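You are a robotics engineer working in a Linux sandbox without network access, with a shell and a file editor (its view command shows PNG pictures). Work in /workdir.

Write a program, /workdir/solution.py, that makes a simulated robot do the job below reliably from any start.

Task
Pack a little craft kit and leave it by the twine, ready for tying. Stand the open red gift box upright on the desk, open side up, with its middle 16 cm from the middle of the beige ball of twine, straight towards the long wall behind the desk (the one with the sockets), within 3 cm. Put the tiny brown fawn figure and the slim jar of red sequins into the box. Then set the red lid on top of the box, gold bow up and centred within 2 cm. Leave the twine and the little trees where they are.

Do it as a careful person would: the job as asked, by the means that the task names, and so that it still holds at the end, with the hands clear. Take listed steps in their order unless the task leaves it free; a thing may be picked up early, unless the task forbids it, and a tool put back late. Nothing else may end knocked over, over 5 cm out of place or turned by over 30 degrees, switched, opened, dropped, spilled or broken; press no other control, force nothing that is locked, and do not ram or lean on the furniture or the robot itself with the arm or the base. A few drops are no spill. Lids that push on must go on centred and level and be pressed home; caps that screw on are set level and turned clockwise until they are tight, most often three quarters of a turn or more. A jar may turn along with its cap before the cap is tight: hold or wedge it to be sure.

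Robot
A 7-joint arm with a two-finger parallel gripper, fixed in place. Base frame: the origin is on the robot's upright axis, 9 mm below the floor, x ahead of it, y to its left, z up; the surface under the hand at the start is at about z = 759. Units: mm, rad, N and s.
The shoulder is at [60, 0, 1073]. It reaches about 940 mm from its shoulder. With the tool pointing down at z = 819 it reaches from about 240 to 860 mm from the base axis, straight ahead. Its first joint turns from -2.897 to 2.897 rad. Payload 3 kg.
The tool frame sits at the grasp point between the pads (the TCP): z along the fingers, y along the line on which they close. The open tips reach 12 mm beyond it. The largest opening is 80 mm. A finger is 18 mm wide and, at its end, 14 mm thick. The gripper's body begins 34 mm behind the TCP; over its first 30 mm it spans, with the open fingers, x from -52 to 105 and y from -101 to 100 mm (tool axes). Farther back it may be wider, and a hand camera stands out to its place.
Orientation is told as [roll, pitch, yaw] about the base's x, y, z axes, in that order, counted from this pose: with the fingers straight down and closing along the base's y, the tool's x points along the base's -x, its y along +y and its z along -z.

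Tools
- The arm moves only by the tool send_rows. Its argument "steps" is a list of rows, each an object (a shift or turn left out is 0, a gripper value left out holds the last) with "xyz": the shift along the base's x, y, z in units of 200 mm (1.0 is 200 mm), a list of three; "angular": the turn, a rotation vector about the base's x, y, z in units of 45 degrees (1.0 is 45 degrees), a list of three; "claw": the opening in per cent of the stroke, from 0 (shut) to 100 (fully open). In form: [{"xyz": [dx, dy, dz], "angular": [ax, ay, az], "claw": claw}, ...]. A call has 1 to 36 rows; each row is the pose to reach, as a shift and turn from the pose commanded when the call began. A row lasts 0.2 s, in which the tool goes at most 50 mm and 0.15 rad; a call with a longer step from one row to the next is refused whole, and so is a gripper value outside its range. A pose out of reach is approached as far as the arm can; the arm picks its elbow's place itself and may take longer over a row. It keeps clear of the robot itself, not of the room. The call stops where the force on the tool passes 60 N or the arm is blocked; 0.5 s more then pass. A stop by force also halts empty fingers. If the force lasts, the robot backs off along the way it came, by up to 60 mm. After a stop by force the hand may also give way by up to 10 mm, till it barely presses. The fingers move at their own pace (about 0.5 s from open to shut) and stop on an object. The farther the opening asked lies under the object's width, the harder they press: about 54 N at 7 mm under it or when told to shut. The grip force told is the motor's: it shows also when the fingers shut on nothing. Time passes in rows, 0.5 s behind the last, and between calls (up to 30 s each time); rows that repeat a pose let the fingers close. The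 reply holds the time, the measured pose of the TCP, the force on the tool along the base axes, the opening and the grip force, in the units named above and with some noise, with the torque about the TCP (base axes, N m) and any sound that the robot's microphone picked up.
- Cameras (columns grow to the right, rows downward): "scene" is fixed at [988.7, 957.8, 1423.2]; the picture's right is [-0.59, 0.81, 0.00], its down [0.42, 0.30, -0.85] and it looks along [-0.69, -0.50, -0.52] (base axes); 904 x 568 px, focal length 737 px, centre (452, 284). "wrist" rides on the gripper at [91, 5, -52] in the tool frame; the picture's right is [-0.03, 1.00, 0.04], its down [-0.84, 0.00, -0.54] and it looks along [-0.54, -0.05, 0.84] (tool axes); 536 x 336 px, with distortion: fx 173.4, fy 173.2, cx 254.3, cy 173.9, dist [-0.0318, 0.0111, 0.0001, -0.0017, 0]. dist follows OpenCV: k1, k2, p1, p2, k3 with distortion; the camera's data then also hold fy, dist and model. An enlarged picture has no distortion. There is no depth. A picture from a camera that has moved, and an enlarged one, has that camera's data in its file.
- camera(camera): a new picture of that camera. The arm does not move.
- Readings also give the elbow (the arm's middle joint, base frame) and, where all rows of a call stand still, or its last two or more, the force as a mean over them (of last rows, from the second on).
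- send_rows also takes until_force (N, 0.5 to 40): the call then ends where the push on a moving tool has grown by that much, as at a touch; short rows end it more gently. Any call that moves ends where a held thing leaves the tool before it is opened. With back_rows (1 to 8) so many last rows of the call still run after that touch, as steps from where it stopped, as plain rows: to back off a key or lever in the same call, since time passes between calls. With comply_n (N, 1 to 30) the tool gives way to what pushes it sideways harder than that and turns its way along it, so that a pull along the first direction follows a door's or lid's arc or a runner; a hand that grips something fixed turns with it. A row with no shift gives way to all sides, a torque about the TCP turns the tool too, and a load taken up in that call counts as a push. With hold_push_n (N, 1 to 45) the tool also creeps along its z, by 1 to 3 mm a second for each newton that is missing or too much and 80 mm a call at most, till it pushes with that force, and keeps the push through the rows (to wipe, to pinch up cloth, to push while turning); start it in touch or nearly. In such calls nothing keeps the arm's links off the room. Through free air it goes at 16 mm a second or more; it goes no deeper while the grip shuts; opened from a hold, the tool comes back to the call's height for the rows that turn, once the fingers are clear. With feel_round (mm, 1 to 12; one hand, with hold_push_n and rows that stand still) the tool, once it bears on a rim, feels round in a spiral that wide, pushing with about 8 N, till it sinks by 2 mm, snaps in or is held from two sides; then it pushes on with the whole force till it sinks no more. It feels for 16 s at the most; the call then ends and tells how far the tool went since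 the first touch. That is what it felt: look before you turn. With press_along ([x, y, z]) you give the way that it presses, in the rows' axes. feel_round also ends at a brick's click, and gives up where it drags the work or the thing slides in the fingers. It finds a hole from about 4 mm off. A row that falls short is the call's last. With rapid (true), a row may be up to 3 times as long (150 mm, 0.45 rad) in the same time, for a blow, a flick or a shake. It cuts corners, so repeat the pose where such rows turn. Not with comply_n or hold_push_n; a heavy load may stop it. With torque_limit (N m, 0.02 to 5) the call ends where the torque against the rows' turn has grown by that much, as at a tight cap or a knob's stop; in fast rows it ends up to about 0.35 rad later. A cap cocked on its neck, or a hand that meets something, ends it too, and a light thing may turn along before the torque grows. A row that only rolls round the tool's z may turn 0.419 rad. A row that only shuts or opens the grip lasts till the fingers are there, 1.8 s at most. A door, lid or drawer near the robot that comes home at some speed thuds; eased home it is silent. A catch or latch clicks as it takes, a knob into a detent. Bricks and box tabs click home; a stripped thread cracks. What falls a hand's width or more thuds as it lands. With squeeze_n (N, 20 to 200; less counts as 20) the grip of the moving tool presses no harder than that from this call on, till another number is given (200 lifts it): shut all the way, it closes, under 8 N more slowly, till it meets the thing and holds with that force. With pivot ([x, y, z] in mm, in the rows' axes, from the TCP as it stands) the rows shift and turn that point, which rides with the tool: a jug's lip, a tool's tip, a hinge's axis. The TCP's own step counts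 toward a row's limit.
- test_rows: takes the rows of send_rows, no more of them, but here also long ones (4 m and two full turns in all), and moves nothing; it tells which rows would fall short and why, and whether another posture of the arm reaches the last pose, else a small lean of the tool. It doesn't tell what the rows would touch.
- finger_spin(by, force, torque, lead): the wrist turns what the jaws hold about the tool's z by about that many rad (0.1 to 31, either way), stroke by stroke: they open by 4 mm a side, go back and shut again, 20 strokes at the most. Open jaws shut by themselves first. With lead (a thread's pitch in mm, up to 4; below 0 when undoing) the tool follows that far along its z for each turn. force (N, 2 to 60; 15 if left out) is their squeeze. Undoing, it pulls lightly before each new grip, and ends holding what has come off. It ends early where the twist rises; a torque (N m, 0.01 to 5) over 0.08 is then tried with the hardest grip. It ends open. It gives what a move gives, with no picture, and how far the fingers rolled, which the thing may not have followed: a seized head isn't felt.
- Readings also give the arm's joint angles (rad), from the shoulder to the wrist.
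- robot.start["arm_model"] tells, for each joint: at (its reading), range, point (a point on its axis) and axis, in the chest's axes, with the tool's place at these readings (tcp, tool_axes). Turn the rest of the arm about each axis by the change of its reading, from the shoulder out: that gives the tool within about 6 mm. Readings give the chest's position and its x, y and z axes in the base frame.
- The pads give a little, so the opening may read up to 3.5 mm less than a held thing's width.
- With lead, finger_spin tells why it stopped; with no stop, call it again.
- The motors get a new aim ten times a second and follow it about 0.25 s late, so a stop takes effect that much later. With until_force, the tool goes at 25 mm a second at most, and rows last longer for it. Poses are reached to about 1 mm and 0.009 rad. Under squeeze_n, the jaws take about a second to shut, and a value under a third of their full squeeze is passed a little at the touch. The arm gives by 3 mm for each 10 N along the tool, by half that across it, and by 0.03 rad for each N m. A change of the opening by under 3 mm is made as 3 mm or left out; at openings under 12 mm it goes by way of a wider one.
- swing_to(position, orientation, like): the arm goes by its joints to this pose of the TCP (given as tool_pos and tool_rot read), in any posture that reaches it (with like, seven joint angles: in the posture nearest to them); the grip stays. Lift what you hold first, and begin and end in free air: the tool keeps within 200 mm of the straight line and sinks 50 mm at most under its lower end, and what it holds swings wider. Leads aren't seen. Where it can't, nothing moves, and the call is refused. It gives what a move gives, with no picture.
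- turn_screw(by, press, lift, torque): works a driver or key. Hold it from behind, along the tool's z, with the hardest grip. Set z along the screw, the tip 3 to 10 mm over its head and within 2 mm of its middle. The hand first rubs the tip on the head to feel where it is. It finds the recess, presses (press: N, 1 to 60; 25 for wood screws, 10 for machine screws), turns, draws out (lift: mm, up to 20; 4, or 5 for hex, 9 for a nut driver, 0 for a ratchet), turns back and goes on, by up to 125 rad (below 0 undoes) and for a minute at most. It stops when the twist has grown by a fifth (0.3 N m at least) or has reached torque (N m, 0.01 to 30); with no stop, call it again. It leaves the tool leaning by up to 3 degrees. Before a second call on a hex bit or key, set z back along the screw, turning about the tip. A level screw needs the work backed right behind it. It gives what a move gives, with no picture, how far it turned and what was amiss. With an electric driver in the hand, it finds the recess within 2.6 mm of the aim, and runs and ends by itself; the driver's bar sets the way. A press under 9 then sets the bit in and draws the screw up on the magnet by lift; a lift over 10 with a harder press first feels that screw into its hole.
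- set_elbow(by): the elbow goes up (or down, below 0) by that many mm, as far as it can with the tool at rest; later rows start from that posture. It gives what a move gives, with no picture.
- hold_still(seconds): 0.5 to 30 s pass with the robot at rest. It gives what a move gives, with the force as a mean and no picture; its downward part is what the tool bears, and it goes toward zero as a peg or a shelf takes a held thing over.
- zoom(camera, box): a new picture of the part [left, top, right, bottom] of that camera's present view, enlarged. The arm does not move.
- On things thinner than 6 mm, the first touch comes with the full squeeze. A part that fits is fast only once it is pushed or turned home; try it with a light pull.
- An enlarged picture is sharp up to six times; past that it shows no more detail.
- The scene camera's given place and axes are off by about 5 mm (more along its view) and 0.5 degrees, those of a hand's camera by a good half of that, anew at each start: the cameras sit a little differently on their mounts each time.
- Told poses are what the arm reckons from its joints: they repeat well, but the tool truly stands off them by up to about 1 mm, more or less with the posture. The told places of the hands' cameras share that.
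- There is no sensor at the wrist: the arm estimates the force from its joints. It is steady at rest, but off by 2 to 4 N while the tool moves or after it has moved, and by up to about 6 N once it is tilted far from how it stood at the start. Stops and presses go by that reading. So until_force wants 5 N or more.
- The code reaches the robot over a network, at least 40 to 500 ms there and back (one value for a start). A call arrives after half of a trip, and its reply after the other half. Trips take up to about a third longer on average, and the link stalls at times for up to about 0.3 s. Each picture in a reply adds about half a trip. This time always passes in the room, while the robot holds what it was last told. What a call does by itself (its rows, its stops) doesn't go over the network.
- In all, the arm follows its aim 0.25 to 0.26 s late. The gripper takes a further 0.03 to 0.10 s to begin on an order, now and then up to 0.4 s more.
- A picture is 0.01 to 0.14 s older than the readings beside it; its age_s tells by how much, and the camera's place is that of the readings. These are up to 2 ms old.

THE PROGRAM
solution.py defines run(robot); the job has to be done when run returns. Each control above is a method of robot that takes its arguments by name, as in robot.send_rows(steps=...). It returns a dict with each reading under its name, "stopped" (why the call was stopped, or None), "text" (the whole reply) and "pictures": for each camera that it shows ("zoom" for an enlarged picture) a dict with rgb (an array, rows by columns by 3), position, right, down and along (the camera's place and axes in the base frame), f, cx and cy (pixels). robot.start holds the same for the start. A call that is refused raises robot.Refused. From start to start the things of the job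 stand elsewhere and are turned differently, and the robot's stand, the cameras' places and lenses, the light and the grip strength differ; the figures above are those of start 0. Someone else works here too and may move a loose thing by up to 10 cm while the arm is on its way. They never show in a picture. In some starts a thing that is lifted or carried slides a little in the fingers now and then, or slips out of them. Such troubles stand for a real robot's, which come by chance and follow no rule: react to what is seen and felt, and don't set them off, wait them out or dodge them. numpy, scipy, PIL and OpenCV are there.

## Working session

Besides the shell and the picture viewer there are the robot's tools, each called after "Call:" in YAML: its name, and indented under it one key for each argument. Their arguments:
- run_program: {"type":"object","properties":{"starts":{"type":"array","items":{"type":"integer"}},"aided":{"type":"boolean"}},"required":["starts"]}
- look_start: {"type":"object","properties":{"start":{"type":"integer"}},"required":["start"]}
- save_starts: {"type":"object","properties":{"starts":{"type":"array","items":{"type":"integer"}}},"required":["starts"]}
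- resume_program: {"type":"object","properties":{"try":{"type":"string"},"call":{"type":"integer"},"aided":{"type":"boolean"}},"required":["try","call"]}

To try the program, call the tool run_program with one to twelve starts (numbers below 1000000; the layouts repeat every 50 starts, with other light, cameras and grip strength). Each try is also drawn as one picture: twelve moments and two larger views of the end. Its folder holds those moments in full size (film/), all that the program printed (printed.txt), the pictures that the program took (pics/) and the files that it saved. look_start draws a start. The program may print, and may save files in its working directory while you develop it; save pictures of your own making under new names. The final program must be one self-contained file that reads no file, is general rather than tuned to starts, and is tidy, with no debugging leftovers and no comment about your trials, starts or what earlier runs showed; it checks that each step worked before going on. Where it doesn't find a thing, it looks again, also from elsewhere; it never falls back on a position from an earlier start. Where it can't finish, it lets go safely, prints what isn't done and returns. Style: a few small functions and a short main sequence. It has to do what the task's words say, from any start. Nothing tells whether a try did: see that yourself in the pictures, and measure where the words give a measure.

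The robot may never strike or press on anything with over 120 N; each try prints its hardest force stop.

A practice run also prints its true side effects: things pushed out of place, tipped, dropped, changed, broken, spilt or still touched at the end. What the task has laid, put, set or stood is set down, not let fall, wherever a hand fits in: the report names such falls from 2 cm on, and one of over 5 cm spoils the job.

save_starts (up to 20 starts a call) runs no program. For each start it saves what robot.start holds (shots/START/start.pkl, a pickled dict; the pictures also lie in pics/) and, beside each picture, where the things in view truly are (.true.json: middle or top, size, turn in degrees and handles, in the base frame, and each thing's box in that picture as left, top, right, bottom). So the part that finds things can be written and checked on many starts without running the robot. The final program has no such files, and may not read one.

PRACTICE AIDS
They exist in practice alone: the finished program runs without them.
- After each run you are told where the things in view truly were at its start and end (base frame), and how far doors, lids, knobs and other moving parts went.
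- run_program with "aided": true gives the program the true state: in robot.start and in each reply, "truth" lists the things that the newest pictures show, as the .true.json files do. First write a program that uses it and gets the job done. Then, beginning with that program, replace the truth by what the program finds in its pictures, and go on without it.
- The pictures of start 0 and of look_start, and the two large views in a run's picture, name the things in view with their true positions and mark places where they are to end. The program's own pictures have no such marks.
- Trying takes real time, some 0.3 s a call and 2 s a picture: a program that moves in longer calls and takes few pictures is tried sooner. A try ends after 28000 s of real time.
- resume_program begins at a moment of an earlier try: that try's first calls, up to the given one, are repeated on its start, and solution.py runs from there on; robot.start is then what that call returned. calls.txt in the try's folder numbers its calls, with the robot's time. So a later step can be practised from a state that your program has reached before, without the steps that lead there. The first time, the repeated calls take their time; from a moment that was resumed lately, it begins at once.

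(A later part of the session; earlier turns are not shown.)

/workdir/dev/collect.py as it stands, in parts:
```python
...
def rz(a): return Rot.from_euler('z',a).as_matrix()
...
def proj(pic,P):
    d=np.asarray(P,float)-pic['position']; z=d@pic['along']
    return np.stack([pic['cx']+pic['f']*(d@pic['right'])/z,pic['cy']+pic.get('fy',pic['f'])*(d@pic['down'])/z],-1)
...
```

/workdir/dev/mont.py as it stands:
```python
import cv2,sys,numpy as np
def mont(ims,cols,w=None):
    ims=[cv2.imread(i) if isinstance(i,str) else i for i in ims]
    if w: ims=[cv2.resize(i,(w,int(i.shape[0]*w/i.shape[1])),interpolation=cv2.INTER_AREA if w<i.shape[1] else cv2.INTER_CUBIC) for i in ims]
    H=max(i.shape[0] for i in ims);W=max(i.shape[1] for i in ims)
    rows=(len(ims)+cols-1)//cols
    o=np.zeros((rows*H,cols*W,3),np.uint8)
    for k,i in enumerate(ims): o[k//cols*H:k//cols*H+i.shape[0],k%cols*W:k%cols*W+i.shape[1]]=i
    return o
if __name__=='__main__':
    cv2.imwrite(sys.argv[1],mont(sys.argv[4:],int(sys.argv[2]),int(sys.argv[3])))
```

Call:
run_program:
  starts: [0,2,4,5,6,7,8,9,10]
  aided: true

```text
start 0: the program ran to its end; ended at 44 s after 47 calls; force stops 0; side effects: none; picture: runs/007_start0/film.png
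truly, at the start (base frame, mm): gift box middle [376.0, 376.0, 807.0], turned -132.0 degrees; craft desk top [803.0, 998.0, 759.0], turned 38.0 degrees; fawn figurine middle [98.0, 830.0, 773.0], turned 177.0 degrees; sequin jar middle [230.0, 869.0, 797.0], turned 49.0 degrees; box lid middle [672.0, 264.0, 785.0], turned 156.0 degrees; ball of twine middle [550.0, 394.0, 794.0], turned 38.0 degrees
truly, at the end (base frame, mm): gift box middle [376.0, 376.0, 807.0], turned -132.0 degrees; craft desk top [803.0, 998.0, 759.0], turned 38.0 degrees; fawn figurine middle [98.0, 830.0, 773.0], turned 177.0 degrees; sequin jar middle [230.0, 869.0, 797.0], turned 49.0 degrees; box lid middle [672.0, 264.0, 785.0], turned 156.0 degrees; ball of twine middle [550.0, 394.0, 794.0], turned 38.0 degrees

start 2: the program ran to its end; ended at 38 s after 43 calls; force stops 0; side effects: none; picture: runs/007_start2/film.png
truly, at the start (base frame, mm): gift box middle [397.0, 136.0, 790.0], turned -90.0 degrees; craft desk top [1131.0, 435.0, 742.0], turned 6.0 degrees; fawn figurine middle [389.0, 643.0, 756.0], turned 75.0 degrees; sequin jar middle [555.0, 646.0, 780.0], turned -10.0 degrees; box lid middle [646.0, -99.0, 768.0], turned -68.0 degrees; pom-pom zip bag middle [392.0, 349.0, 746.0]; berry zip bag middle [360.0, 456.0, 746.0]; dark green pom-pom middle [423.0, 366.0, 747.0], turned 6.0 degrees; light green pom-pom middle [426.0, 356.0, 747.0], turned 6.0 degrees; white pom-pom middle [430.0, 340.0, 747.0], turned 6.0 degrees; tinsel pipe cleaner middle [423.0, 415.0, 746.0]; tall green bottle-brush tree middle [360.0, 570.0, 794.0], turned 6.0 degrees; tinsel pipe cleaner middle [424.0, 420.0, 744.0]; tinsel pipe cleaner middle [422.0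, 445.0, 748.0]; white pom-pom middle [438.0, 313.0, 747.0], turned 6.0 degrees; tinsel pipe cleaner middle [441.0, 435.0, 745.0]
truly, at the end (base frame, mm): gift box middle [397.0, 136.0, 790.0], turned -90.0 degrees; craft desk top [1131.0, 435.0, 742.0], turned 6.0 degrees; fawn figurine middle [389.0, 643.0, 756.0], turned 75.0 degrees; sequin jar middle [555.0, 646.0, 780.0], turned -10.0 degrees; box lid middle [646.0, -99.0, 768.0], turned -68.0 degrees; ball of twine middle [759.0, 83.0, 774.0], turned 6.0 degrees
go [478.4 605.1 903.4] -> [527.6, 535.3, 907.9] [-0.14, 0.529, -2.59] None F [0.7, 1.8, 1.0] [-0.03, 0.12, -0.12] w 79.9 0.0 t 19.2
go [379.6 619.8 913.4] -> [526.2, 536.1, 907.8] [-0.143, 0.531, -2.59] None F [0.2, 1.5, 0.6] [0.02, 0.08, -0.15] w 79.9 0.1 t 20.6
go [284.1 605.4 913.4] -> [503.1, 541.3, 908.8] [-0.142, 0.532, -2.555] None F [0.8, 1.9, 0.9] [0.13, 0.19, -0.07] w 79.9 0.2 t 22.0
no ball of twine

start 4: the program ran to its end; ended at 52 s after 47 calls; force stops 0; side effects: none; picture: runs/007_start4/film.png
truly, at the start (base frame, mm): gift box middle [332.0, 357.0, 792.0], turned 42.0 degrees; craft desk top [733.0, 986.0, 744.0], turned 42.0 degrees; fawn figurine middle [17.0, 753.0, 758.0], turned -115.0 degrees; sequin jar middle [147.0, 810.0, 782.0], turned 30.0 degrees; box lid middle [654.0, 229.0, 769.0], turned 121.0 degrees; white pom-pom middle [242.0, 481.0, 749.0], turned 42.0 degrees; neon yellow pom-pom middle [228.0, 493.0, 749.0], turned 42.0 degrees; white pom-pom middle [220.0, 499.0, 749.0], turned 42.0 degrees; pom-pom zip bag middle [184.0, 483.0, 747.0]; pine pick middle [313.0, 575.0, 761.0], turned 42.0 degrees; tinsel pipe cleaner middle [194.0, 564.0, 750.0]; tinsel pipe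 cleaner middle [170.0, 555.0, 748.0]; pine pick middle [269.0, 600.0, 761.0], turned 42.0 degrees; tinsel pipe cleaner middle [168.0, 559.0, 746.0]; tinsel pipe cleaner middle [192.0, 583.0, 747.0]; tinsel pipe cleaner middle [161.0, 585.0, 753.0]
truly, at the end (base frame, mm): gift box middle [332.0, 357.0, 792.0], turned 42.0 degrees; craft desk top [733.0, 986.0, 744.0], turned 42.0 degrees; fawn figurine middle [17.0, 753.0, 758.0], turned -115.0 degrees; sequin jar middle [147.0, 810.0, 782.0], turned 30.0 degrees; box lid middle [654.0, 229.0, 769.0], turned 121.0 degrees; ball of twine middle [444.0, 299.0, 777.0], turned 42.0 degrees

start 5: the program ran to its end; ended at 46 s after 47 calls; force stops 0; side effects: none; picture: runs/007_start5/film.png
truly, at the start (base frame, mm): gift box middle [540.0, 162.0, 795.0], turned -92.0 degrees; craft desk top [1202.0, 389.0, 747.0], turned 3.0 degrees; fawn figurine middle [369.0, 502.0, 761.0], turned 58.0 degrees; sequin jar middle [634.0, 617.0, 785.0], turned -14.0 degrees; box lid middle [562.0, -13.0, 773.0], turned 17.0 degrees; dark green pom-pom middle [436.0, 347.0, 752.0], turned 3.0 degrees; white pom-pom middle [430.0, 316.0, 752.0], turned 3.0 degrees; light green pom-pom middle [436.0, 334.0, 752.0], turned 3.0 degrees; wired craft berry middle [421.0, 415.0, 752.0], turned 82.0 degrees; white pom-pom middle [442.0, 310.0, 752.0], turned 3.0 degrees; wired craft berry middle [418.0, 442.0, 752.0], turned 52.0 degrees; white pom-pom middle [435.0, 291.0, 752.0], turned 3.0 degrees; wired craft berry middle [430.0, 432.0, 752.0], turned 77.0 degrees; neon yellow pom-pom middle [454.0, 333.0, 752.0], turned 3.0 degrees; white pom-pom middle [454.0, 323.0, 752.0], turned 3.0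 degrees; pom-pom zip bag middle [459.0, 349.0, 751.0]
truly, at the end (base frame, mm): gift box middle [540.0, 162.0, 795.0], turned -92.0 degrees; fawn figurine middle [369.0, 502.0, 761.0], turned 58.0 degrees; sequin jar middle [634.0, 617.0, 785.0], turned -14.0 degrees; box lid middle [562.0, -13.0, 773.0], turned 17.0 degrees; ball of twine middle [797.0, 96.0, 783.0], turned 3.0 degrees

start 6: the program ran to its end; ended at 47 s after 43 calls; force stops 0; side effects: none; picture: runs/007_start6/film.png
truly, at the start (base frame, mm): gift box middle [280.0, 298.0, 796.0], turned -53.0 degrees; craft desk top [723.0, 968.0, 748.0], turned 40.0 degrees; fawn figurine middle [26.0, 791.0, 762.0], turned 134.0 degrees; sequin jar middle [117.0, 826.0, 786.0], turned 33.0 degrees; box lid middle [530.0, 242.0, 774.0], turned -55.0 degrees; white pom-pom middle [180.0, 448.0, 753.0], turned 39.0 degrees; white pom-pom middle [167.0, 432.0, 753.0], turned 40.0 degrees; white pom-pom middle [164.0, 441.0, 753.0], turned 40.0 degrees; white pom-pom middle [177.0, 458.0, 753.0], turned 39.0 degrees; white pom-pom middle [160.0, 451.0, 753.0], turned 40.0 degrees; white pom-pom middle [192.0, 464.0, 753.0], turned 40.0 degrees; white pom-pom middle [183.0, 466.0, 753.0], turned 40.0 degrees; white pom-pom middle [173.0, 467.0, 753.0], turned 40.0 degrees; white pom-pom middle [198.0, 471.0, 753.0], turned 40.0 degrees; white pom-pom middle [189.0, 473.0, 753.0], turned 40.0 degrees; white pom-pom middle [163.0, 468.0, 753.0], turned 40.0 degrees
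truly, at the end (base frame, mm): gift box middle [280.0, 298.0, 796.0], turned -53.0 degrees; craft desk top [723.0, 968.0, 748.0], turned 40.0 degrees; fawn figurine middle [26.0, 791.0, 762.0], turned 134.0 degrees; sequin jar middle [117.0, 826.0, 786.0], turned 33.0 degrees; box lid middle [530.0, 242.0, 774.0], turned -55.0 degrees; ball of twine middle [568.0, 439.0, 784.0], turned 40.0 degrees
no ball of twine

start 7: the program ran to its end; ended at 44 s after 47 calls; force stops 0; side effects: none; picture: runs/007_start7/film.png
truly, at the start (base frame, mm): gift box middle [399.0, 390.0, 806.0], turned 141.0 degrees; craft desk top [692.0, 1012.0, 757.0], turned 44.0 degrees; sequin jar middle [135.0, 815.0, 795.0], turned 59.0 degrees; box lid middle [537.0, 216.0, 783.0], turned 167.0 degrees; ball of twine middle [548.0, 418.0, 792.0], turned 44.0 degrees; white pom-pom middle [182.0, 431.0, 762.0], turned 44.0 degrees; white pom-pom middle [189.0, 441.0, 762.0], turned 44.0 degrees; white pom-pom middle [194.0, 449.0, 762.0], turned 44.0 degrees; white pom-pom middle [200.0, 457.0, 762.0], turned 44.0 degrees; white pom-pom middle [205.0, 465.0, 762.0], turned 44.0 degrees; white pom-pom middle [179.0, 441.0, 762.0], turned 44.0 degrees; white pom-pom middle [184.0, 449.0, 762.0], turned 44.0 degrees; white pom-pom middle [210.0, 473.0, 762.0], turned 44.0 degrees; white pom-pom middle [190.0, 458.0, 762.0], turned 44.0 degrees; white pom-pom middle [215.0, 481.0, 762.0], turned 44.0 degrees; white pom-pom middle [195.0, 466.0, 762.0], turned 44.0 degrees
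truly, at the end (base frame, mm): gift box middle [399.0, 390.0, 806.0], turned 141.0 degrees; craft desk top [692.0, 1012.0, 757.0], turned 44.0 degrees; sequin jar middle [135.0, 815.0, 795.0], turned 59.0 degrees; box lid middle [537.0, 216.0, 783.0], turned 167.0 degrees; ball of twine middle [548.0, 418.0, 792.0], turned 44.0 degrees

start 8: the program ran to its end; ended at 50 s after 47 calls; force stops 0; side effects: none; picture: runs/007_start8/film.png
truly, at the start (base frame, mm): gift box middle [263.0, 412.0, 804.0], turned -105.0 degrees; craft desk top [658.0, 1074.0, 756.0], turned 45.0 degrees; fawn figurine middle [34.0, 899.0, 769.0], turned 64.0 degrees; sequin jar middle [81.0, 872.0, 794.0], turned 49.0 degrees; box lid middle [450.0, 226.0, 781.0], turned 116.0 degrees; ball of twine middle [511.0, 466.0, 792.0], turned 45.0 degrees; white pom-pom middle [150.0, 491.0, 761.0], turned 45.0 degrees; white pom-pom middle [161.0, 509.0, 761.0], turned 44.0 degrees; white pom-pom middle [167.0, 517.0, 760.0], turned 45.0 degrees; white pom-pom middle [172.0, 525.0, 760.0], turned 45.0 degrees; white pom-pom middle [147.0, 501.0, 761.0], turned 45.0 degrees; white pom-pom middle [178.0, 533.0, 760.0], turned 45.0 degrees; white pom-pom middle [183.0, 541.0, 760.0], turned 45.0 degrees; white pom-pom middle [158.0, 518.0, 760.0], turned 44.0 degrees; white pom-pom middle [163.0, 526.0, 760.0], turned 45.0 degrees; white pom-pom middle [188.0, 550.0, 761.0], turned 45.0 degrees
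truly, at the end (base frame, mm): gift box middle [263.0, 412.0, 804.0], turned -105.0 degrees; craft desk top [658.0, 1074.0, 756.0], turned 45.0 degrees; fawn figurine middle [34.0, 899.0, 769.0], turned 64.0 degrees; sequin jar middle [81.0, 872.0, 794.0], turned 49.0 degrees; box lid middle [450.0, 226.0, 781.0], turned 116.0 degrees; ball of twine middle [511.0, 466.0, 792.0], turned 45.0 degrees

start 9: the program ran to its end; ended at 48 s after 47 calls; force stops 0; side effects: none; picture: runs/007_start9/film.png
truly, at the start (base frame, mm): gift box middle [424.0, 97.0, 808.0], turned 6.0 degrees; craft desk top [1122.0, 361.0, 760.0], turned 6.0 degrees; fawn figurine middle [471.0, 611.0, 774.0], turned -120.0 degrees; sequin jar middle [538.0, 574.0, 798.0], turned -8.0 degrees; box lid middle [606.0, -228.0, 785.0], turned -175.0 degrees; berry zip bag middle [351.0, 394.0, 763.0]; pom-pom zip bag middle [381.0, 287.0, 763.0]; tinsel pipe cleaner middle [407.0, 379.0, 765.0]; tinsel pipe cleaner middle [413.0, 353.0, 764.0]; tall green bottle-brush tree middle [352.0, 508.0, 808.0], turned 6.0 degrees; tinsel pipe cleaner middle [414.0, 357.0, 762.0]; white pom-pom middle [419.0, 278.0, 765.0], turned 6.0 degrees; tinsel pipe cleaner middle [431.0, 373.0, 763.0]; white pom-pom middle [360.0, 228.0, 765.0], turned 6.0 degrees; tinsel pipe cleaner middle [444.0, 358.0, 763.0]; tinsel pipe cleaner middle [464.0, 347.0, 767.0]
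truly, at the end (base frame, mm): gift box middle [424.0, 97.0, 808.0], turned 6.0 degrees; craft desk top [1122.0, 361.0, 760.0], turned 6.0 degrees; fawn figurine middle [471.0, 611.0, 774.0], turned -120.0 degrees; sequin jar middle [538.0, 574.0, 798.0], turned -8.0 degrees; box lid middle [606.0, -228.0, 785.0], turned -175.0 degrees; ball of twine middle [561.0, -3.0, 793.0], turned 6.0 degrees

start 10: the program ran to its end; ended at 47 s after 47 calls; force stops 0; side effects: none; picture: runs/007_start10/film.png
truly, at the start (base frame, mm): gift box middle [482.0, 82.0, 794.0], turned 4.0 degrees; craft desk top [1184.0, 333.0, 746.0], turned 4.0 degrees; fawn figurine middle [398.0, 539.0, 760.0], turned -89.0 degrees; sequin jar middle [625.0, 549.0, 784.0], turned 18.0 degrees; box lid middle [696.0, -185.0, 772.0], turned 165.0 degrees; white pom-pom middle [420.0, 214.0, 751.0], turned 4.0 degrees; white pom-pom middle [431.0, 217.0, 751.0], turned 4.0 degrees; white pom-pom middle [424.0, 224.0, 751.0], turned 4.0 degrees; white pom-pom middle [441.0, 220.0, 751.0], turned 4.0 degrees; white pom-pom middle [417.0, 230.0, 751.0], turned 4.0 degrees; white pom-pom middle [433.0, 227.0, 750.0], turned 4.0 degrees; white pom-pom middle [450.0, 223.0, 750.0], turned 4.0 degrees; white pom-pom middle [426.0, 233.0, 751.0], turned 4.0 degrees; white pom-pom middle [444.0, 230.0, 750.0], turned 4.0 degrees; white pom-pom middle [459.0, 226.0, 751.0], turned 4.0 degrees; white pom-pom middle [436.0, 235.0, 751.0], turned 4.0 degrees
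truly, at the end (base frame, mm): gift box middle [482.0, 82.0, 794.0], turned 4.0 degrees; craft desk top [1184.0, 333.0, 746.0], turned 4.0 degrees; fawn figurine middle [398.0, 539.0, 760.0], turned -89.0 degrees; sequin jar middle [625.0, 549.0, 784.0], turned 18.0 degrees; box lid middle [696.0, -185.0, 772.0], turned 165.0 degrees; ball of twine middle [653.0, -17.0, 783.0], turned 4.0 degrees
```

Call:
run_program:
  starts: [11,12,13,14,15,16,17,18,19]
  aided: true

```text
start 11: the program ran to its end; ended at 54 s after 47 calls; force stops 0; side effects: none; picture: runs/008_start11/film.png
truly, at the start (base frame, mm): gift box middle [299.0, 297.0, 802.0], turned 123.0 degrees; fawn figurine middle [29.0, 495.0, 768.0], turned 13.0 degrees; sequin jar middle [154.0, 763.0, 792.0], turned 24.0 degrees; box lid middle [389.0, 106.0, 780.0], turned -155.0 degrees; tall green bottle-brush tree middle [22.0, 616.0, 805.0], turned 39.0 degrees; wired craft berry middle [98.0, 483.0, 758.0], turned -25.0 degrees; berry zip bag middle [84.0, 521.0, 757.0]; wired craft berry middle [94.0, 517.0, 758.0], turned -120.0 degrees; leaning frosted bottle-brush tree middle [52.0, 660.0, 802.0], turned 39.0 degrees; tinsel pipe cleaner middle [152.0, 535.0, 763.0]; dark green pom-pom middle [151.0, 432.0, 759.0], turned 39.0 degrees; tinsel pipe cleaner middle [159.0, 520.0, 758.0]; pom-pom zip bag middle [169.0, 447.0, 757.0]; light green pom-pom middle [160.0, 422.0, 759.0], turned 39.0 degrees; tinsel pipe cleaner middle [157.0, 524.0, 756.0]; neon yellow pom-pom middle [174.0, 431.0, 759.0], turned 39.0 degrees
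truly, at the end (base frame, mm): gift box middle [299.0, 297.0, 802.0], turned 123.0 degrees; craft desk top [744.0, 920.0, 754.0], turned 39.0 degrees; fawn figurine middle [29.0, 495.0, 768.0], turned 13.0 degrees; sequin jar middle [154.0, 763.0, 792.0], turned 24.0 degrees; box lid middle [389.0, 106.0, 780.0], turned -155.0 degrees; ball of twine middle [527.0, 328.0, 786.0], turned 39.0 degrees

start 12: the program ran to its end; ended at 47 s after 47 calls; force stops 0; side effects: none; picture: runs/008_start12/film.png
truly, at the start (base frame, mm): gift box middle [480.0, -14.0, 802.0], turned -4.0 degrees; craft desk top [1208.0, 236.0, 753.0], turned 0.0 degrees; fawn figurine middle [577.0, 399.0, 767.0], turned 19.0 degrees; sequin jar middle [667.0, 498.0, 791.0], turned 1.0 degrees; box lid middle [521.0, -204.0, 779.0], turned 128.0 degrees; ball of twine middle [754.0, -83.0, 791.0], turned 0.0 degrees
truly, at the end (base frame, mm): gift box middle [480.0, -14.0, 802.0], turned -4.0 degrees; craft desk top [1208.0, 236.0, 753.0], turned 0.0 degrees; fawn figurine middle [577.0, 399.0, 767.0], turned 19.0 degrees; sequin jar middle [667.0, 498.0, 791.0], turned 1.0 degrees; box lid middle [521.0, -204.0, 779.0], turned 128.0 degrees; ball of twine middle [754.0, -83.0, 791.0], turned 0.0 degrees

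start 13: the program ran to its end; ended at 43 s after 47 calls; force stops 0; side effects: none; picture: runs/008_start13/film.png
truly, at the start (base frame, mm): gift box middle [418.0, 408.0, 792.0], turned 52.0 degrees; craft desk top [700.0, 1033.0, 743.0], turned 42.0 degrees; fawn figurine middle [146.0, 895.0, 758.0], turned 31.0 degrees; sequin jar middle [106.0, 860.0, 781.0], turned 31.0 degrees; box lid middle [567.0, 254.0, 769.0], turned -51.0 degrees; white pom-pom middle [170.0, 471.0, 749.0], turned 42.0 degrees; pom-pom zip bag middle [152.0, 530.0, 747.0]; white pom-pom middle [182.0, 488.0, 748.0], turned 42.0 degrees; berry zip bag middle [63.0, 599.0, 747.0]; light green pom-pom middle [174.0, 556.0, 748.0], turned 42.0 degrees; white pom-pom middle [187.0, 546.0, 748.0], turned 42.0 degrees; white pom-pom middle [205.0, 520.0, 748.0], turned 42.0 degrees; neon yellow pom-pom middle [195.0, 540.0, 748.0], turned 42.0 degrees; tall green bottle-brush tree middle [-4.0, 691.0, 795.0], turned 42.0 degrees; tinsel pipe cleaner middle [140.0, 606.0, 749.0]; white pom-pom middle [210.0, 528.0, 749.0], turned 42.0 degrees
truly, at the end (base frame, mm): gift box middle [418.0, 408.0, 792.0], turned 52.0 degrees; craft desk top [700.0, 1033.0, 743.0], turned 42.0 degrees; fawn figurine middle [146.0, 895.0, 758.0], turned 31.0 degrees; sequin jar middle [106.0, 860.0, 781.0], turned 31.0 degrees; box lid middle [567.0, 254.0, 769.0], turned -51.0 degrees; ball of twine middle [613.0, 507.0, 776.0], turned 42.0 degrees

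start 14: the program ran to its end; ended at 44 s after 47 calls; force stops 0; side effects: none; picture: runs/008_start14/film.png
truly, at the start (base frame, mm): gift box middle [345.0, 405.0, 798.0], turned 33.0 degrees; craft desk top [639.0, 1026.0, 750.0], turned 42.0 degrees; fawn figurine middle [102.0, 889.0, 764.0], turned 157.0 degrees; sequin jar middle [44.0, 848.0, 788.0], turned 42.0 degrees; box lid middle [551.0, 241.0, 775.0], turned -127.0 degrees; white pom-pom middle [138.0, 505.0, 755.0], turned 43.0 degrees; white pom-pom middle [133.0, 497.0, 754.0], turned 42.0 degrees; white pom-pom middle [127.0, 490.0, 754.0], turned 42.0 degrees; white pom-pom middle [144.0, 513.0, 754.0], turned 42.0 degrees; white pom-pom middle [121.0, 482.0, 755.0], turned 42.0 degrees; white pom-pom middle [149.0, 521.0, 755.0], turned 42.0 degrees; white pom-pom middle [115.0, 473.0, 754.0], turned 42.0 degrees; white pom-pom middle [109.0, 464.0, 754.0], turned 42.0 degrees; white pom-pom middle [129.0, 506.0, 754.0], turned 42.0 degrees; white pom-pom middle [123.0, 499.0, 755.0], turned 42.0 degrees; white pom-pom middle [118.0, 491.0, 754.0], turned 42.0 degrees
truly, at the end (base frame, mm): gift box middle [345.0, 405.0, 798.0], turned 33.0 degrees; craft desk top [639.0, 1026.0, 750.0], turned 42.0 degrees; fawn figurine middle [102.0, 889.0, 764.0], turned 157.0 degrees; sequin jar middle [44.0, 848.0, 788.0], turned 42.0 degrees; box lid middle [551.0, 241.0, 775.0], turned -127.0 degrees; ball of twine middle [551.0, 517.0, 782.0], turned 42.0 degrees

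start 15: the program ran to its end; ended at 41 s after 47 calls; force stops 0; side effects: none; picture: runs/008_start15/film.png
truly, at the start (base frame, mm): gift box middle [344.0, 502.0, 792.0], turned -39.0 degrees; craft desk top [656.0, 1086.0, 743.0], turned 46.0 degrees; fawn figurine middle [29.0, 902.0, 757.0], turned -134.0 degrees; sequin jar middle [76.0, 886.0, 781.0], turned 56.0 degrees; box lid middle [656.0, 391.0, 769.0], turned -113.0 degrees
truly, at the end (base frame, mm): gift box middle [344.0, 502.0, 792.0], turned -39.0 degrees; craft desk top [656.0, 1086.0, 743.0], turned 46.0 degrees; fawn figurine middle [29.0, 902.0, 757.0], turned -134.0 degrees; sequin jar middle [76.0, 886.0, 781.0], turned 56.0 degrees; box lid middle [656.0, 391.0, 769.0], turned -113.0 degrees; ball of twine middle [575.0, 615.0, 779.0], turned 46.0 degrees

start 16: the program ran to its end; ended at 45 s after 47 calls; force stops 0; side effects: none; picture: runs/008_start16/film.png
truly, at the start (base frame, mm): gift box middle [486.0, 78.0, 807.0], turned -79.0 degrees; craft desk top [1167.0, 348.0, 758.0], turned 1.0 degrees; fawn figurine middle [336.0, 593.0, 772.0], turned 108.0 degrees; sequin jar middle [607.0, 584.0, 797.0], turned -5.0 degrees; box lid middle [606.0, -127.0, 784.0], turned -102.0 degrees; white pom-pom middle [397.0, 271.0, 764.0], turned 1.0 degrees; white pom-pom middle [408.0, 273.0, 764.0], turned 1.0 degrees; white pom-pom middle [418.0, 275.0, 764.0], turned 1.0 degrees; white pom-pom middle [404.0, 289.0, 764.0], turned 1.0 degrees; white pom-pom middle [428.0, 278.0, 763.0], turned 1.0 degrees; white pom-pom middle [431.0, 287.0, 764.0], turned 1.0 degrees; white pom-pom middle [437.0, 280.0, 763.0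], turned 1.0 degrees; neon yellow pom-pom middle [417.0, 312.0, 763.0], turned 1.0 degrees; white pom-pom middle [447.0, 282.0, 763.0], turned 1.0 degrees; white pom-pom middle [456.0, 284.0, 764.0], turned 1.0 degrees; dark green pom-pom middle [399.0, 326.0, 764.0], turned 1.0 degrees
truly, at the end (base frame, mm): gift box middle [486.0, 78.0, 807.0], turned -79.0 degrees; craft desk top [1167.0, 348.0, 758.0], turned 1.0 degrees; fawn figurine middle [336.0, 593.0, 772.0], turned 108.0 degrees; sequin jar middle [607.0, 584.0, 797.0], turned -5.0 degrees; box lid middle [606.0, -127.0, 784.0], turned -102.0 degrees; ball of twine middle [775.0, 48.0, 793.0], turned 1.0 degrees

start 17: the program ran to its end; ended at 43 s after 47 calls; force stops 0; side effects: none; picture: runs/008_start17/film.png
truly, at the start (base frame, mm): gift box middle [651.0, -22.0, 807.0], turned 179.0 degrees; craft desk top [1234.0, 236.0, 759.0], turned 0.0 degrees; fawn figurine middle [709.0, 489.0, 772.0], turned 83.0 degrees; sequin jar middle [677.0, 510.0, 797.0], turned -3.0 degrees; box lid middle [491.0, -241.0, 785.0], turned -147.0 degrees; ball of twine middle [785.0, -70.0, 791.0], turned 0.0 degrees; tinsel pipe cleaner middle [420.0, 126.0, 770.0]
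truly, at the end (base frame, mm): gift box middle [651.0, -22.0, 807.0], turned 179.0 degrees; craft desk top [1234.0, 236.0, 759.0], turned 0.0 degrees; fawn figurine middle [709.0, 489.0, 772.0], turned 83.0 degrees; sequin jar middle [677.0, 510.0, 797.0], turned -3.0 degrees; box lid middle [491.0, -241.0, 785.0], turned -147.0 degrees

start 18: the program ran to its end; ended at 37 s after 47 calls; force stops 0; side effects: none; picture: runs/008_start18/film.png
truly, at the start (base frame, mm): gift box middle [414.0, 111.0, 799.0], turned 1.0 degrees; fawn figurine middle [454.0, 729.0, 765.0], turned -107.0 degrees; sequin jar middle [597.0, 680.0, 788.0], turned 24.0 degrees; box lid middle [456.0, -71.0, 776.0], turned -24.0 degrees; ball of twine middle [656.0, 111.0, 785.0], turned 5.0 degrees
truly, at the end (base frame, mm): gift box middle [414.0, 111.0, 799.0], turned 1.0 degrees; craft desk top [1173.0, 467.0, 750.0], turned 5.0 degrees; fawn figurine middle [454.0, 729.0, 765.0], turned -107.0 degrees; sequin jar middle [597.0, 680.0, 788.0], turned 24.0 degrees; box lid middle [456.0, -71.0, 776.0], turned -24.0 degrees; ball of twine middle [656.0, 111.0, 785.0], turned 5.0 degrees

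start 19: the program ran to its end; ended at 47 s after 43 calls; force stops 0; side effects: none; picture: runs/008_start19/film.png
truly, at the start (base frame, mm): gift box middle [252.0, 408.0, 799.0], turned -40.0 degrees; craft desk top [556.0, 1048.0, 751.0], turned 50.0 degrees; fawn figurine middle [16.0, 434.0, 765.0], turned 52.0 degrees; sequin jar middle [2.0, 792.0, 789.0], turned 55.0 degrees; box lid middle [413.0, 174.0, 777.0], turned 112.0 degrees; white pom-pom middle [136.0, 470.0, 756.0], turned 50.0 degrees; white pom-pom middle [132.0, 462.0, 756.0], turned 50.0 degrees; white pom-pom middle [140.0, 479.0, 756.0], turned 50.0 degrees; white pom-pom middle [128.0, 453.0, 756.0], turned 50.0 degrees; white pom-pom middle [123.0, 445.0, 756.0], turned 50.0 degrees; white pom-pom middle [118.0, 436.0, 756.0], turned 50.0 degrees; white pom-pom middle [114.0, 427.0, 756.0], turned 50.0 degrees; white pom-pom middle [123.0, 462.0, 756.0], turned 50.0 degrees; white pom-pom middle [108.0, 417.0, 756.0], turned 50.0 degrees; white pom-pom middle [127.0, 473.0, 756.0], turned 50.0 degrees; white pom-pom middle [118.0, 454.0, 756.0], turned 50.0 degrees
truly, at the end (base frame, mm): gift box middle [252.0, 408.0, 799.0], turned -40.0 degrees; craft desk top [556.0, 1048.0, 751.0], turned 50.0 degrees; fawn figurine middle [16.0, 434.0, 765.0], turned 52.0 degrees; sequin jar middle [2.0, 792.0, 789.0], turned 55.0 degrees; box lid middle [413.0, 174.0, 777.0], turned 112.0 degrees
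no ball of twine
```

```bash
cd /workdir; mkdir -p data; for s in $(seq 0 19); do cp $(ls runs/00[678]_start$s/log.pkl) data/$s.pkl; done
cat > dev/data.py <<'E'
import pickle,numpy as np,sys,cv2
sys.path.insert(0,'/workdir/dev')
from mont import mont
TW={2:[759,83,774],6:[568,439,784]}
def load(s):
    L=pickle.load(open(f'/workdir/data/{s}.pkl','rb')); T=L.pop()['T']
    if s in TW: T['ball of twine']=dict(centre=TW[s])
    return L,T
E
python3 - <<'E'
import sys;sys.path.insert(0,'dev')
from data import *;from base import *
out=[]
for s in range(20):
    L,T=load(s);dk=T['craft desk']
    C=[l for l in L if l['tag']=='corner']
    f=np.array(T['fawn figurine']['centre']) if 'fawn figurine' in T else C[2]['pic']['position']
    pic=min(C,key=lambda l:np.linalg.norm(l['pic']['position']-f))['pic']
    x,y=np.meshgrid(np.arange(-870,-400,1.),np.arange(390,80,-1.));R=rz(np.radians(dk['yaw']))
    P=np.stack([x,y,0*x+15],-1)@R.T+dk['top']
    u=proj(pic,P).astype(np.float32)
    im=cv2.remap(pic['rgb'],u[...,0],u[...,1],cv2.INTER_CUBIC)[...,::-1].copy()
    q=R.T@(f-dk['top']);c=np.array([q[0]+870,390-q[1]]);d=R.T@(np.array([60,0,f[2]])-f);d=d[:2]/np.linalg.norm(d)*[1,-1]
    cv2.circle(im,tuple(c.astype(int)),20,(255,0,0),1);cv2.line(im,tuple((c+20*d).astype(int)),tuple((c+60*d).astype(int)),(255,0,0),1)
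    cv2.putText(im,f"{s} d={np.linalg.norm(f-[60,0,1073]):.0f}",(5,20),0,.7,(0,0,255),2)
    out.append(im)
cv2.imwrite('/tmp/a.png',mont(out,4))
L,T=load(7);cv2.imwrite('/tmp/b.png',mont([l['pic']['rgb'][...,::-1] for l in L if l['tag']=='tile'],3))
E
```

```text
(no output)
```

View /tmp/a.png

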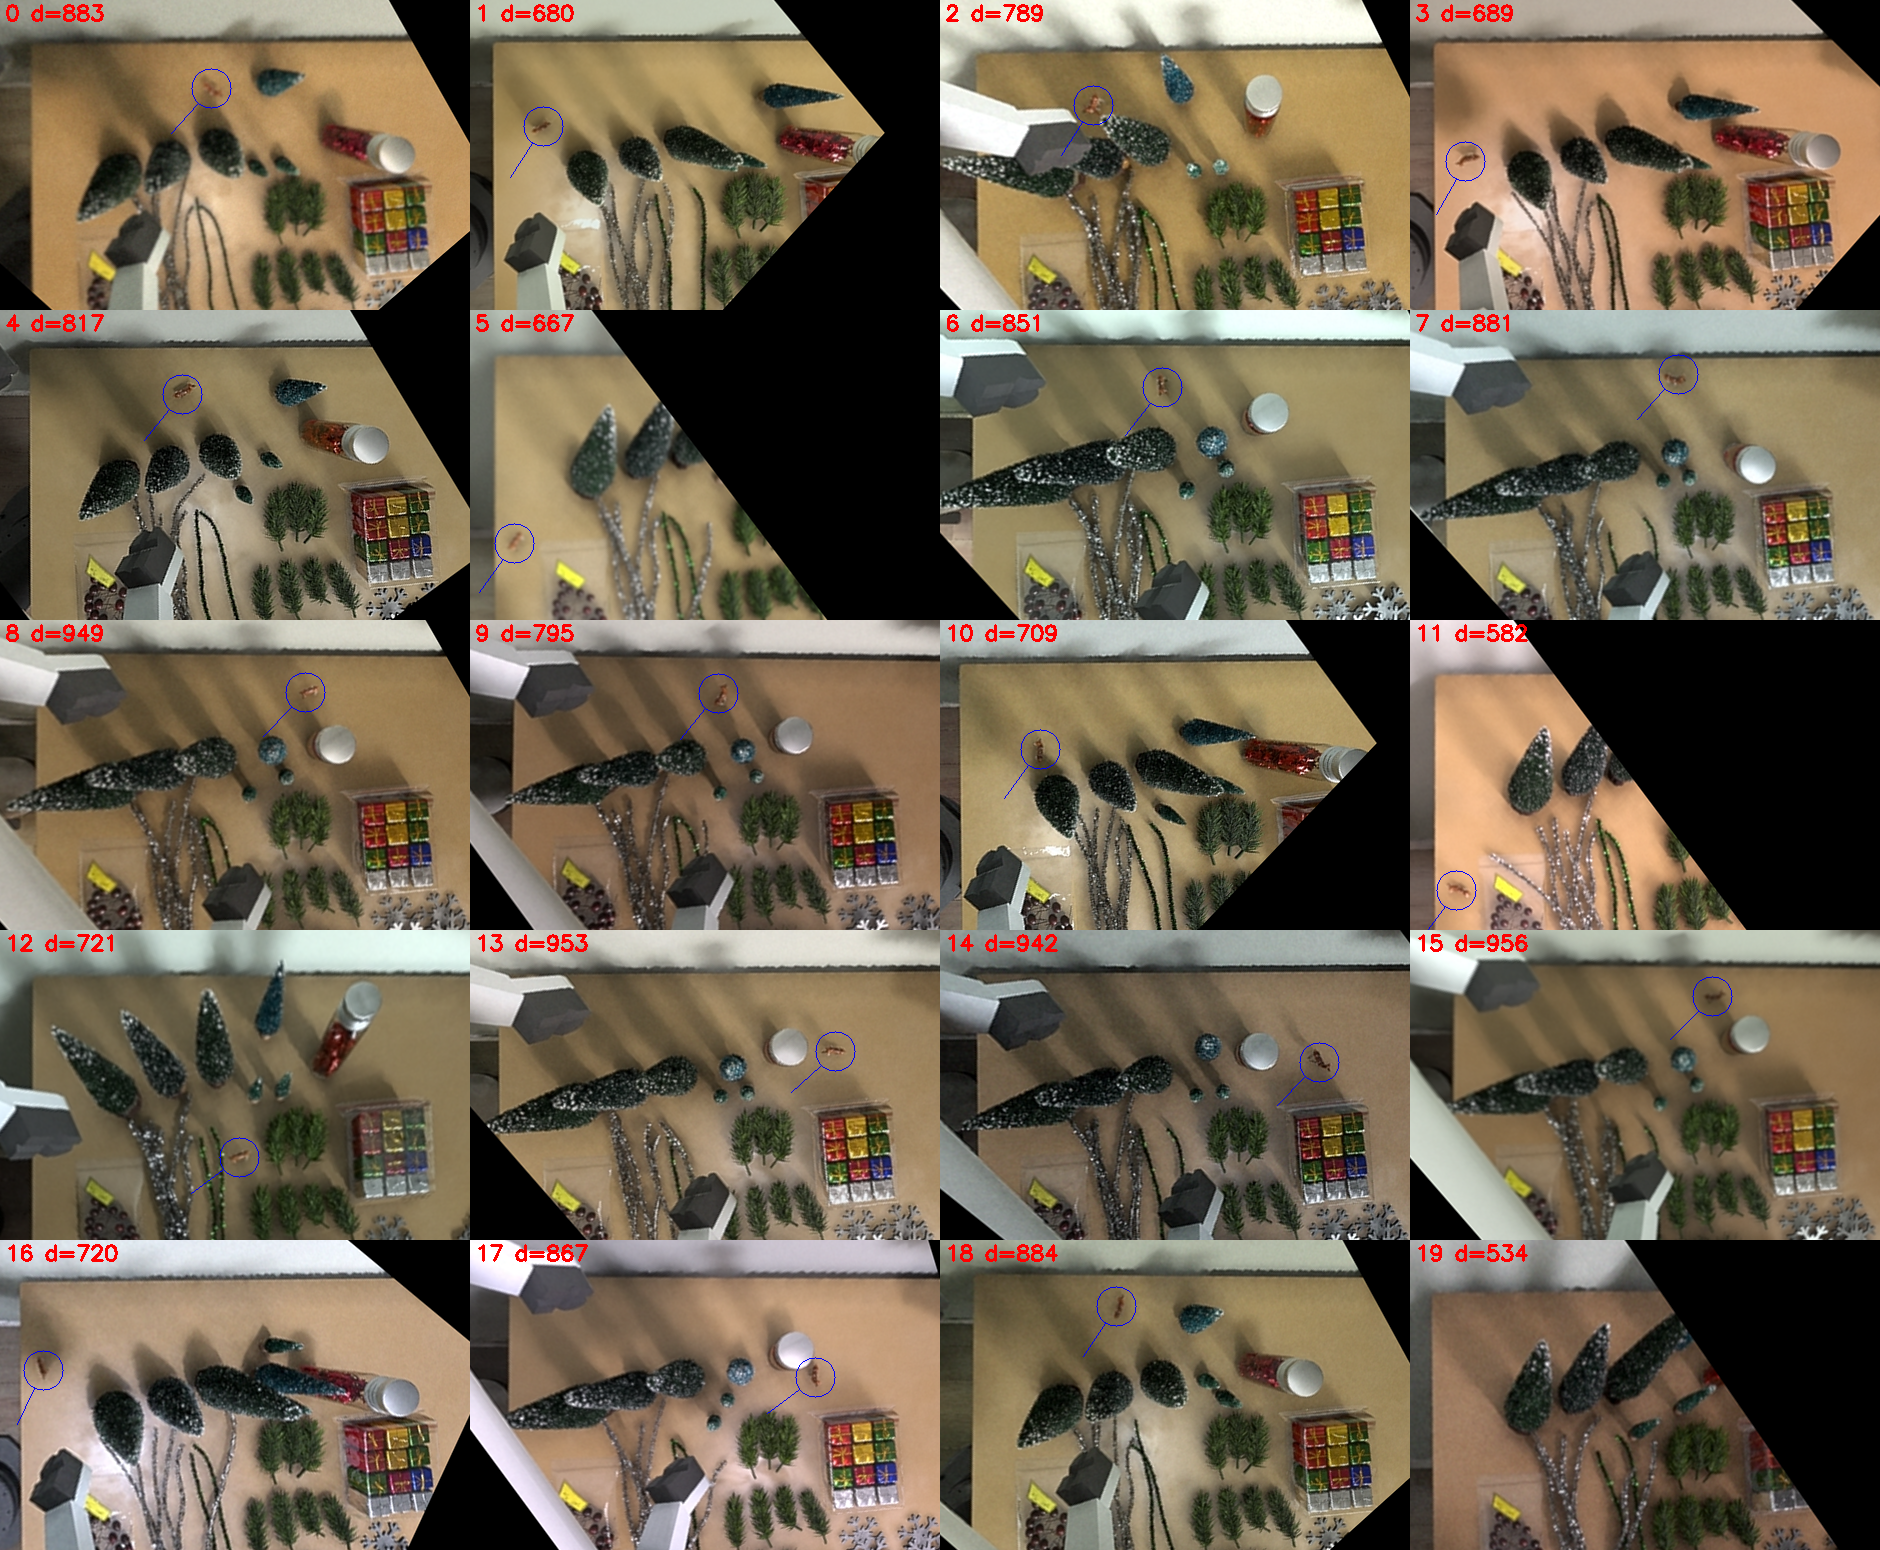

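View /tmp/b.png

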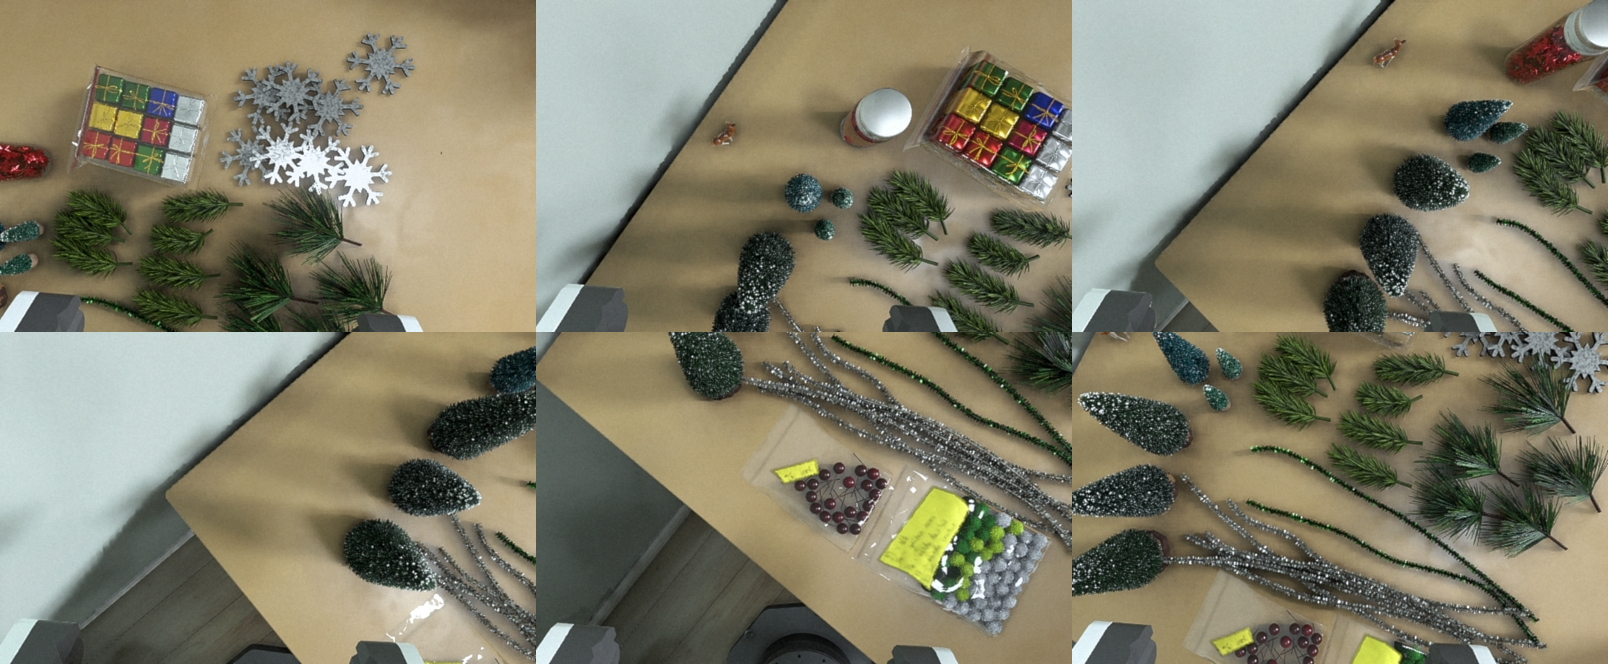

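```bash
cd /workdir; cat > dev/vis.py <<'E'
import itertools
import cv2
import numpy as np
from scipy import ndimage, optimize
from scipy.spatial.transform import Rotation

def unit(v): return v/np.linalg.norm(v,axis=-1,keepdims=True)
def turn(v): return Rotation.from_rotvec(v).as_matrix()
class View:
    def __init__(self, picture, mount=np.zeros(6)):
        self.rgb = np.ascontiguousarray(picture["rgb"])
        self.f, self.centre = picture["f"], np.array([picture["cx"], picture["cy"]])-.5
        self.eye = np.array(picture["position"],float)
        self.axes = np.array([picture[k] for k in ("right", "down", "along")])
        self.correct(mount)
    def correct(self,mount):
        self.eye = self.eye + mount[:3] @ self.axes
        self.axes = turn(mount[3:]) @ self.axes
    def pixel(self, points):
        local = (points - self.eye) @ self.axes.T
        return self.centre + self.f * local[..., :2] / np.maximum(local[..., 2:], 1)
    def local(self,pixels):
        flat = (np.asarray(pixels) - self.centre) / self.f
        return unit(np.concatenate([flat, np.ones_like(flat[..., :1])], -1))
    def ray(self, pixels):
        return self.local(pixels) @ self.axes
    def on_level(self, pixels, z):
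        rays = self.ray(pixels)
        return self.eye + rays * (z - self.eye[2]) / np.minimum(rays[..., 2:],-1e-3)
    def sample(self, points, image=None, outside=0):
        uv = self.pixel(points).astype(np.float32)
        return cv2.remap(self.rgb if image is None else image, uv, None, cv2.INTER_LINEAR, borderValue=(outside,)*3)

def matches(views):
    sift=cv2.SIFT_create(contrastThreshold=.02)
    F=[sift.detectAndCompute(cv2.cvtColor(v.rgb,cv2.COLOR_RGB2GRAY),None) for v in views]
    out=[]
    for i,j in itertools.combinations(range(len(views)),2):
        if np.linalg.norm(views[i].eye-views[j].eye)<40: continue
        for m,n in cv2.BFMatcher().knnMatch(F[i][1],F[j][1],k=2):
            if m.distance<.75*n.distance: out.append((i,j,*views[i].local(np.array(F[i][0][m.queryIdx].pt)-.25),*views[j].local(np.array(F[j][0][m.trainIdx].pt)-.25)))
    return np.array(out)
def calibrate(views,full=False):
    M=matches(views); idx=M[:,:2].astype(int); loc=M[:,2:].reshape(-1,2,3)
    E=np.array([v.eye for v in views])[idx]; A=np.array([v.axes for v in views])[idx]
    def gap(m):
        e=E+m[:3]@A; r=np.einsum('nki,nkij->nkj',loc@turn(m[3:]),A)
        return np.sum(unit(np.cross(r[:,0],r[:,1]))*(e[:,0]-e[:,1]),1)
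    ok=(np.abs(gap(np.zeros(6)))<20)&(np.linalg.norm(loc[:,0]-loc[:,1],axis=1)>.02)
    sig=np.array([3,3,3,.005,.005,.005])
    res=optimize.least_squares(lambda x:np.r_[gap(x*sig)[ok],x],np.zeros(6),loss='cauchy',f_scale=1.5)
    return (res.x*sig,ok.sum(),np.median(np.abs(gap(np.zeros(6))[ok])),np.median(np.abs(res.fun))) if full else res.x*sig
E
python3 - <<'E'
import sys;sys.path.insert(0,'dev')
from data import *;from vis import *
import time
np.set_printoptions(suppress=True,linewidth=200)
M={}
for s in range(20):
    L,T=load(s);o=[]
    for tags in(('survey',),('survey','corner'),('survey','corner','tile')):
        t=time.time();m,n,a,b=calibrate([View(l['pic']) for l in L if l['tag'] in tags],True)
        o.append(f"{np.round(m*[1,1,1,1e3,1e3,1e3],1)} {n} {a:.1f} {b:.2f}")
    M[s]=m
    if s<12: print(s,' | '.join(o))
pickle.dump(M,open('data/mount.pkl','wb'));print(time.time()-t)
E
```

```text
0 [-3.5  1.1 -2.1 -2.2 -2.1 -3.2] 377 2.3 1.25 | [-3.5  1.1 -2.6 -1.7 -2.1 -3. ] 808 2.0 1.23 | [-3.3  0.8 -2.3 -1.6 -1.6 -3.2] 1123 1.9 1.25
1 [-0.2 -0.5 -4.2 -2.1  0.9 -0.8] 346 1.6 1.27 | [-0.2  0.  -5.1 -1.9  0.8 -0.8] 709 1.7 1.24 | [-0.2  0.4 -5.  -2.5  0.7 -0.4] 1018 1.6 1.14
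2 [ 1.3 -3.8 -2.3  6.2  4.9 -2.5] 363 1.5 1.28 | [ 0.8 -2.5 -1.6  3.3  3.7 -1.9] 1062 0.9 0.81 | [ 0.5 -2.4 -1.1  2.8  3.  -1.5] 1590 0.9 0.83
3 [ 0.1  7.  -8.  -9.2 -0.5 -2.2] 290 2.4 1.63 | [ 0.7  5.1 -7.2 -7.3  0.2 -1.2] 864 1.7 1.34 | [ 0.6  4.7 -5.8 -7.4  0.1 -1. ] 1174 1.7 1.39
4 [1.5 2.8 2.5 1.9 1.3 0.6] 283 1.9 1.27 | [1.5 2.6 1.5 1.9 1.3 0.9] 685 1.9 1.23 | [1.5 2.6 1.4 1.9 1.2 0.9] 1013 1.7 1.21
5 [-1.3  1.5  3.3 -5.2  0.5 -1.6] 326 1.9 1.35 | [-0.7  0.8  2.8 -3.9  1.8 -2.2] 832 1.4 1.00 | [-0.7  0.8  2.7 -3.9  1.9 -2.2] 1171 1.4 1.03
6 [-1.4 -2.5  9.6 -1.8  2.2 -3.8] 315 2.0 1.28 | [-1.6 -0.4  8.1 -3.5  1.6 -3.6] 805 1.8 1.26 | [-1.8 -0.1  8.5 -4.5  1.1 -3.3] 1164 1.8 1.23
7 [-2.6 -5.5 -2.8  1.1 -0.2 -1.7] 341 2.7 1.53 | [-1.8 -5.3 -3.4  0.4  1.5 -2. ] 917 1.8 1.21 | [-1.9 -5.5 -3.5  0.6  1.5 -1.8] 1319 1.7 1.17
8 [-0.4  0.3  3.2  1.3 -0.7  2.6] 284 2.2 1.63 | [-0.1  0.6  3.1  0.1  0.3  1.6] 687 1.5 1.14 | [ 0.   0.9  2.9 -0.2  0.3  1.6] 1005 1.5 1.22
9 [-0.8  1.2 -3.3 -3.   0.7  4.2] 309 2.9 1.55 | [-0.7  0.6 -3.1 -2.7  0.9  4.6] 883 1.7 1.08 | [-0.6  0.7 -3.2 -2.9  1.1  4.7] 1272 1.6 1.08
10 [ 0.9 -1.7  0.5  3.2 -3.5 -1.6] 299 3.4 1.40 | [ 1.  -1.6  0.2  3.  -3.8 -0.7] 670 2.7 1.31 | [ 0.6 -1.   0.5  1.9 -4.7 -0.2] 915 2.5 1.30
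11 [ 0.2 -1.5 -1.7  4.6  3.8  4.3] 322 3.1 1.12 | [-0.6 -1.2 -1.5  3.9  2.4  4.4] 787 2.1 1.14 | [-0.7 -1.1 -1.7  3.9  2.2  4.5] 1296 1.9 1.13
1.8024718761444092
```

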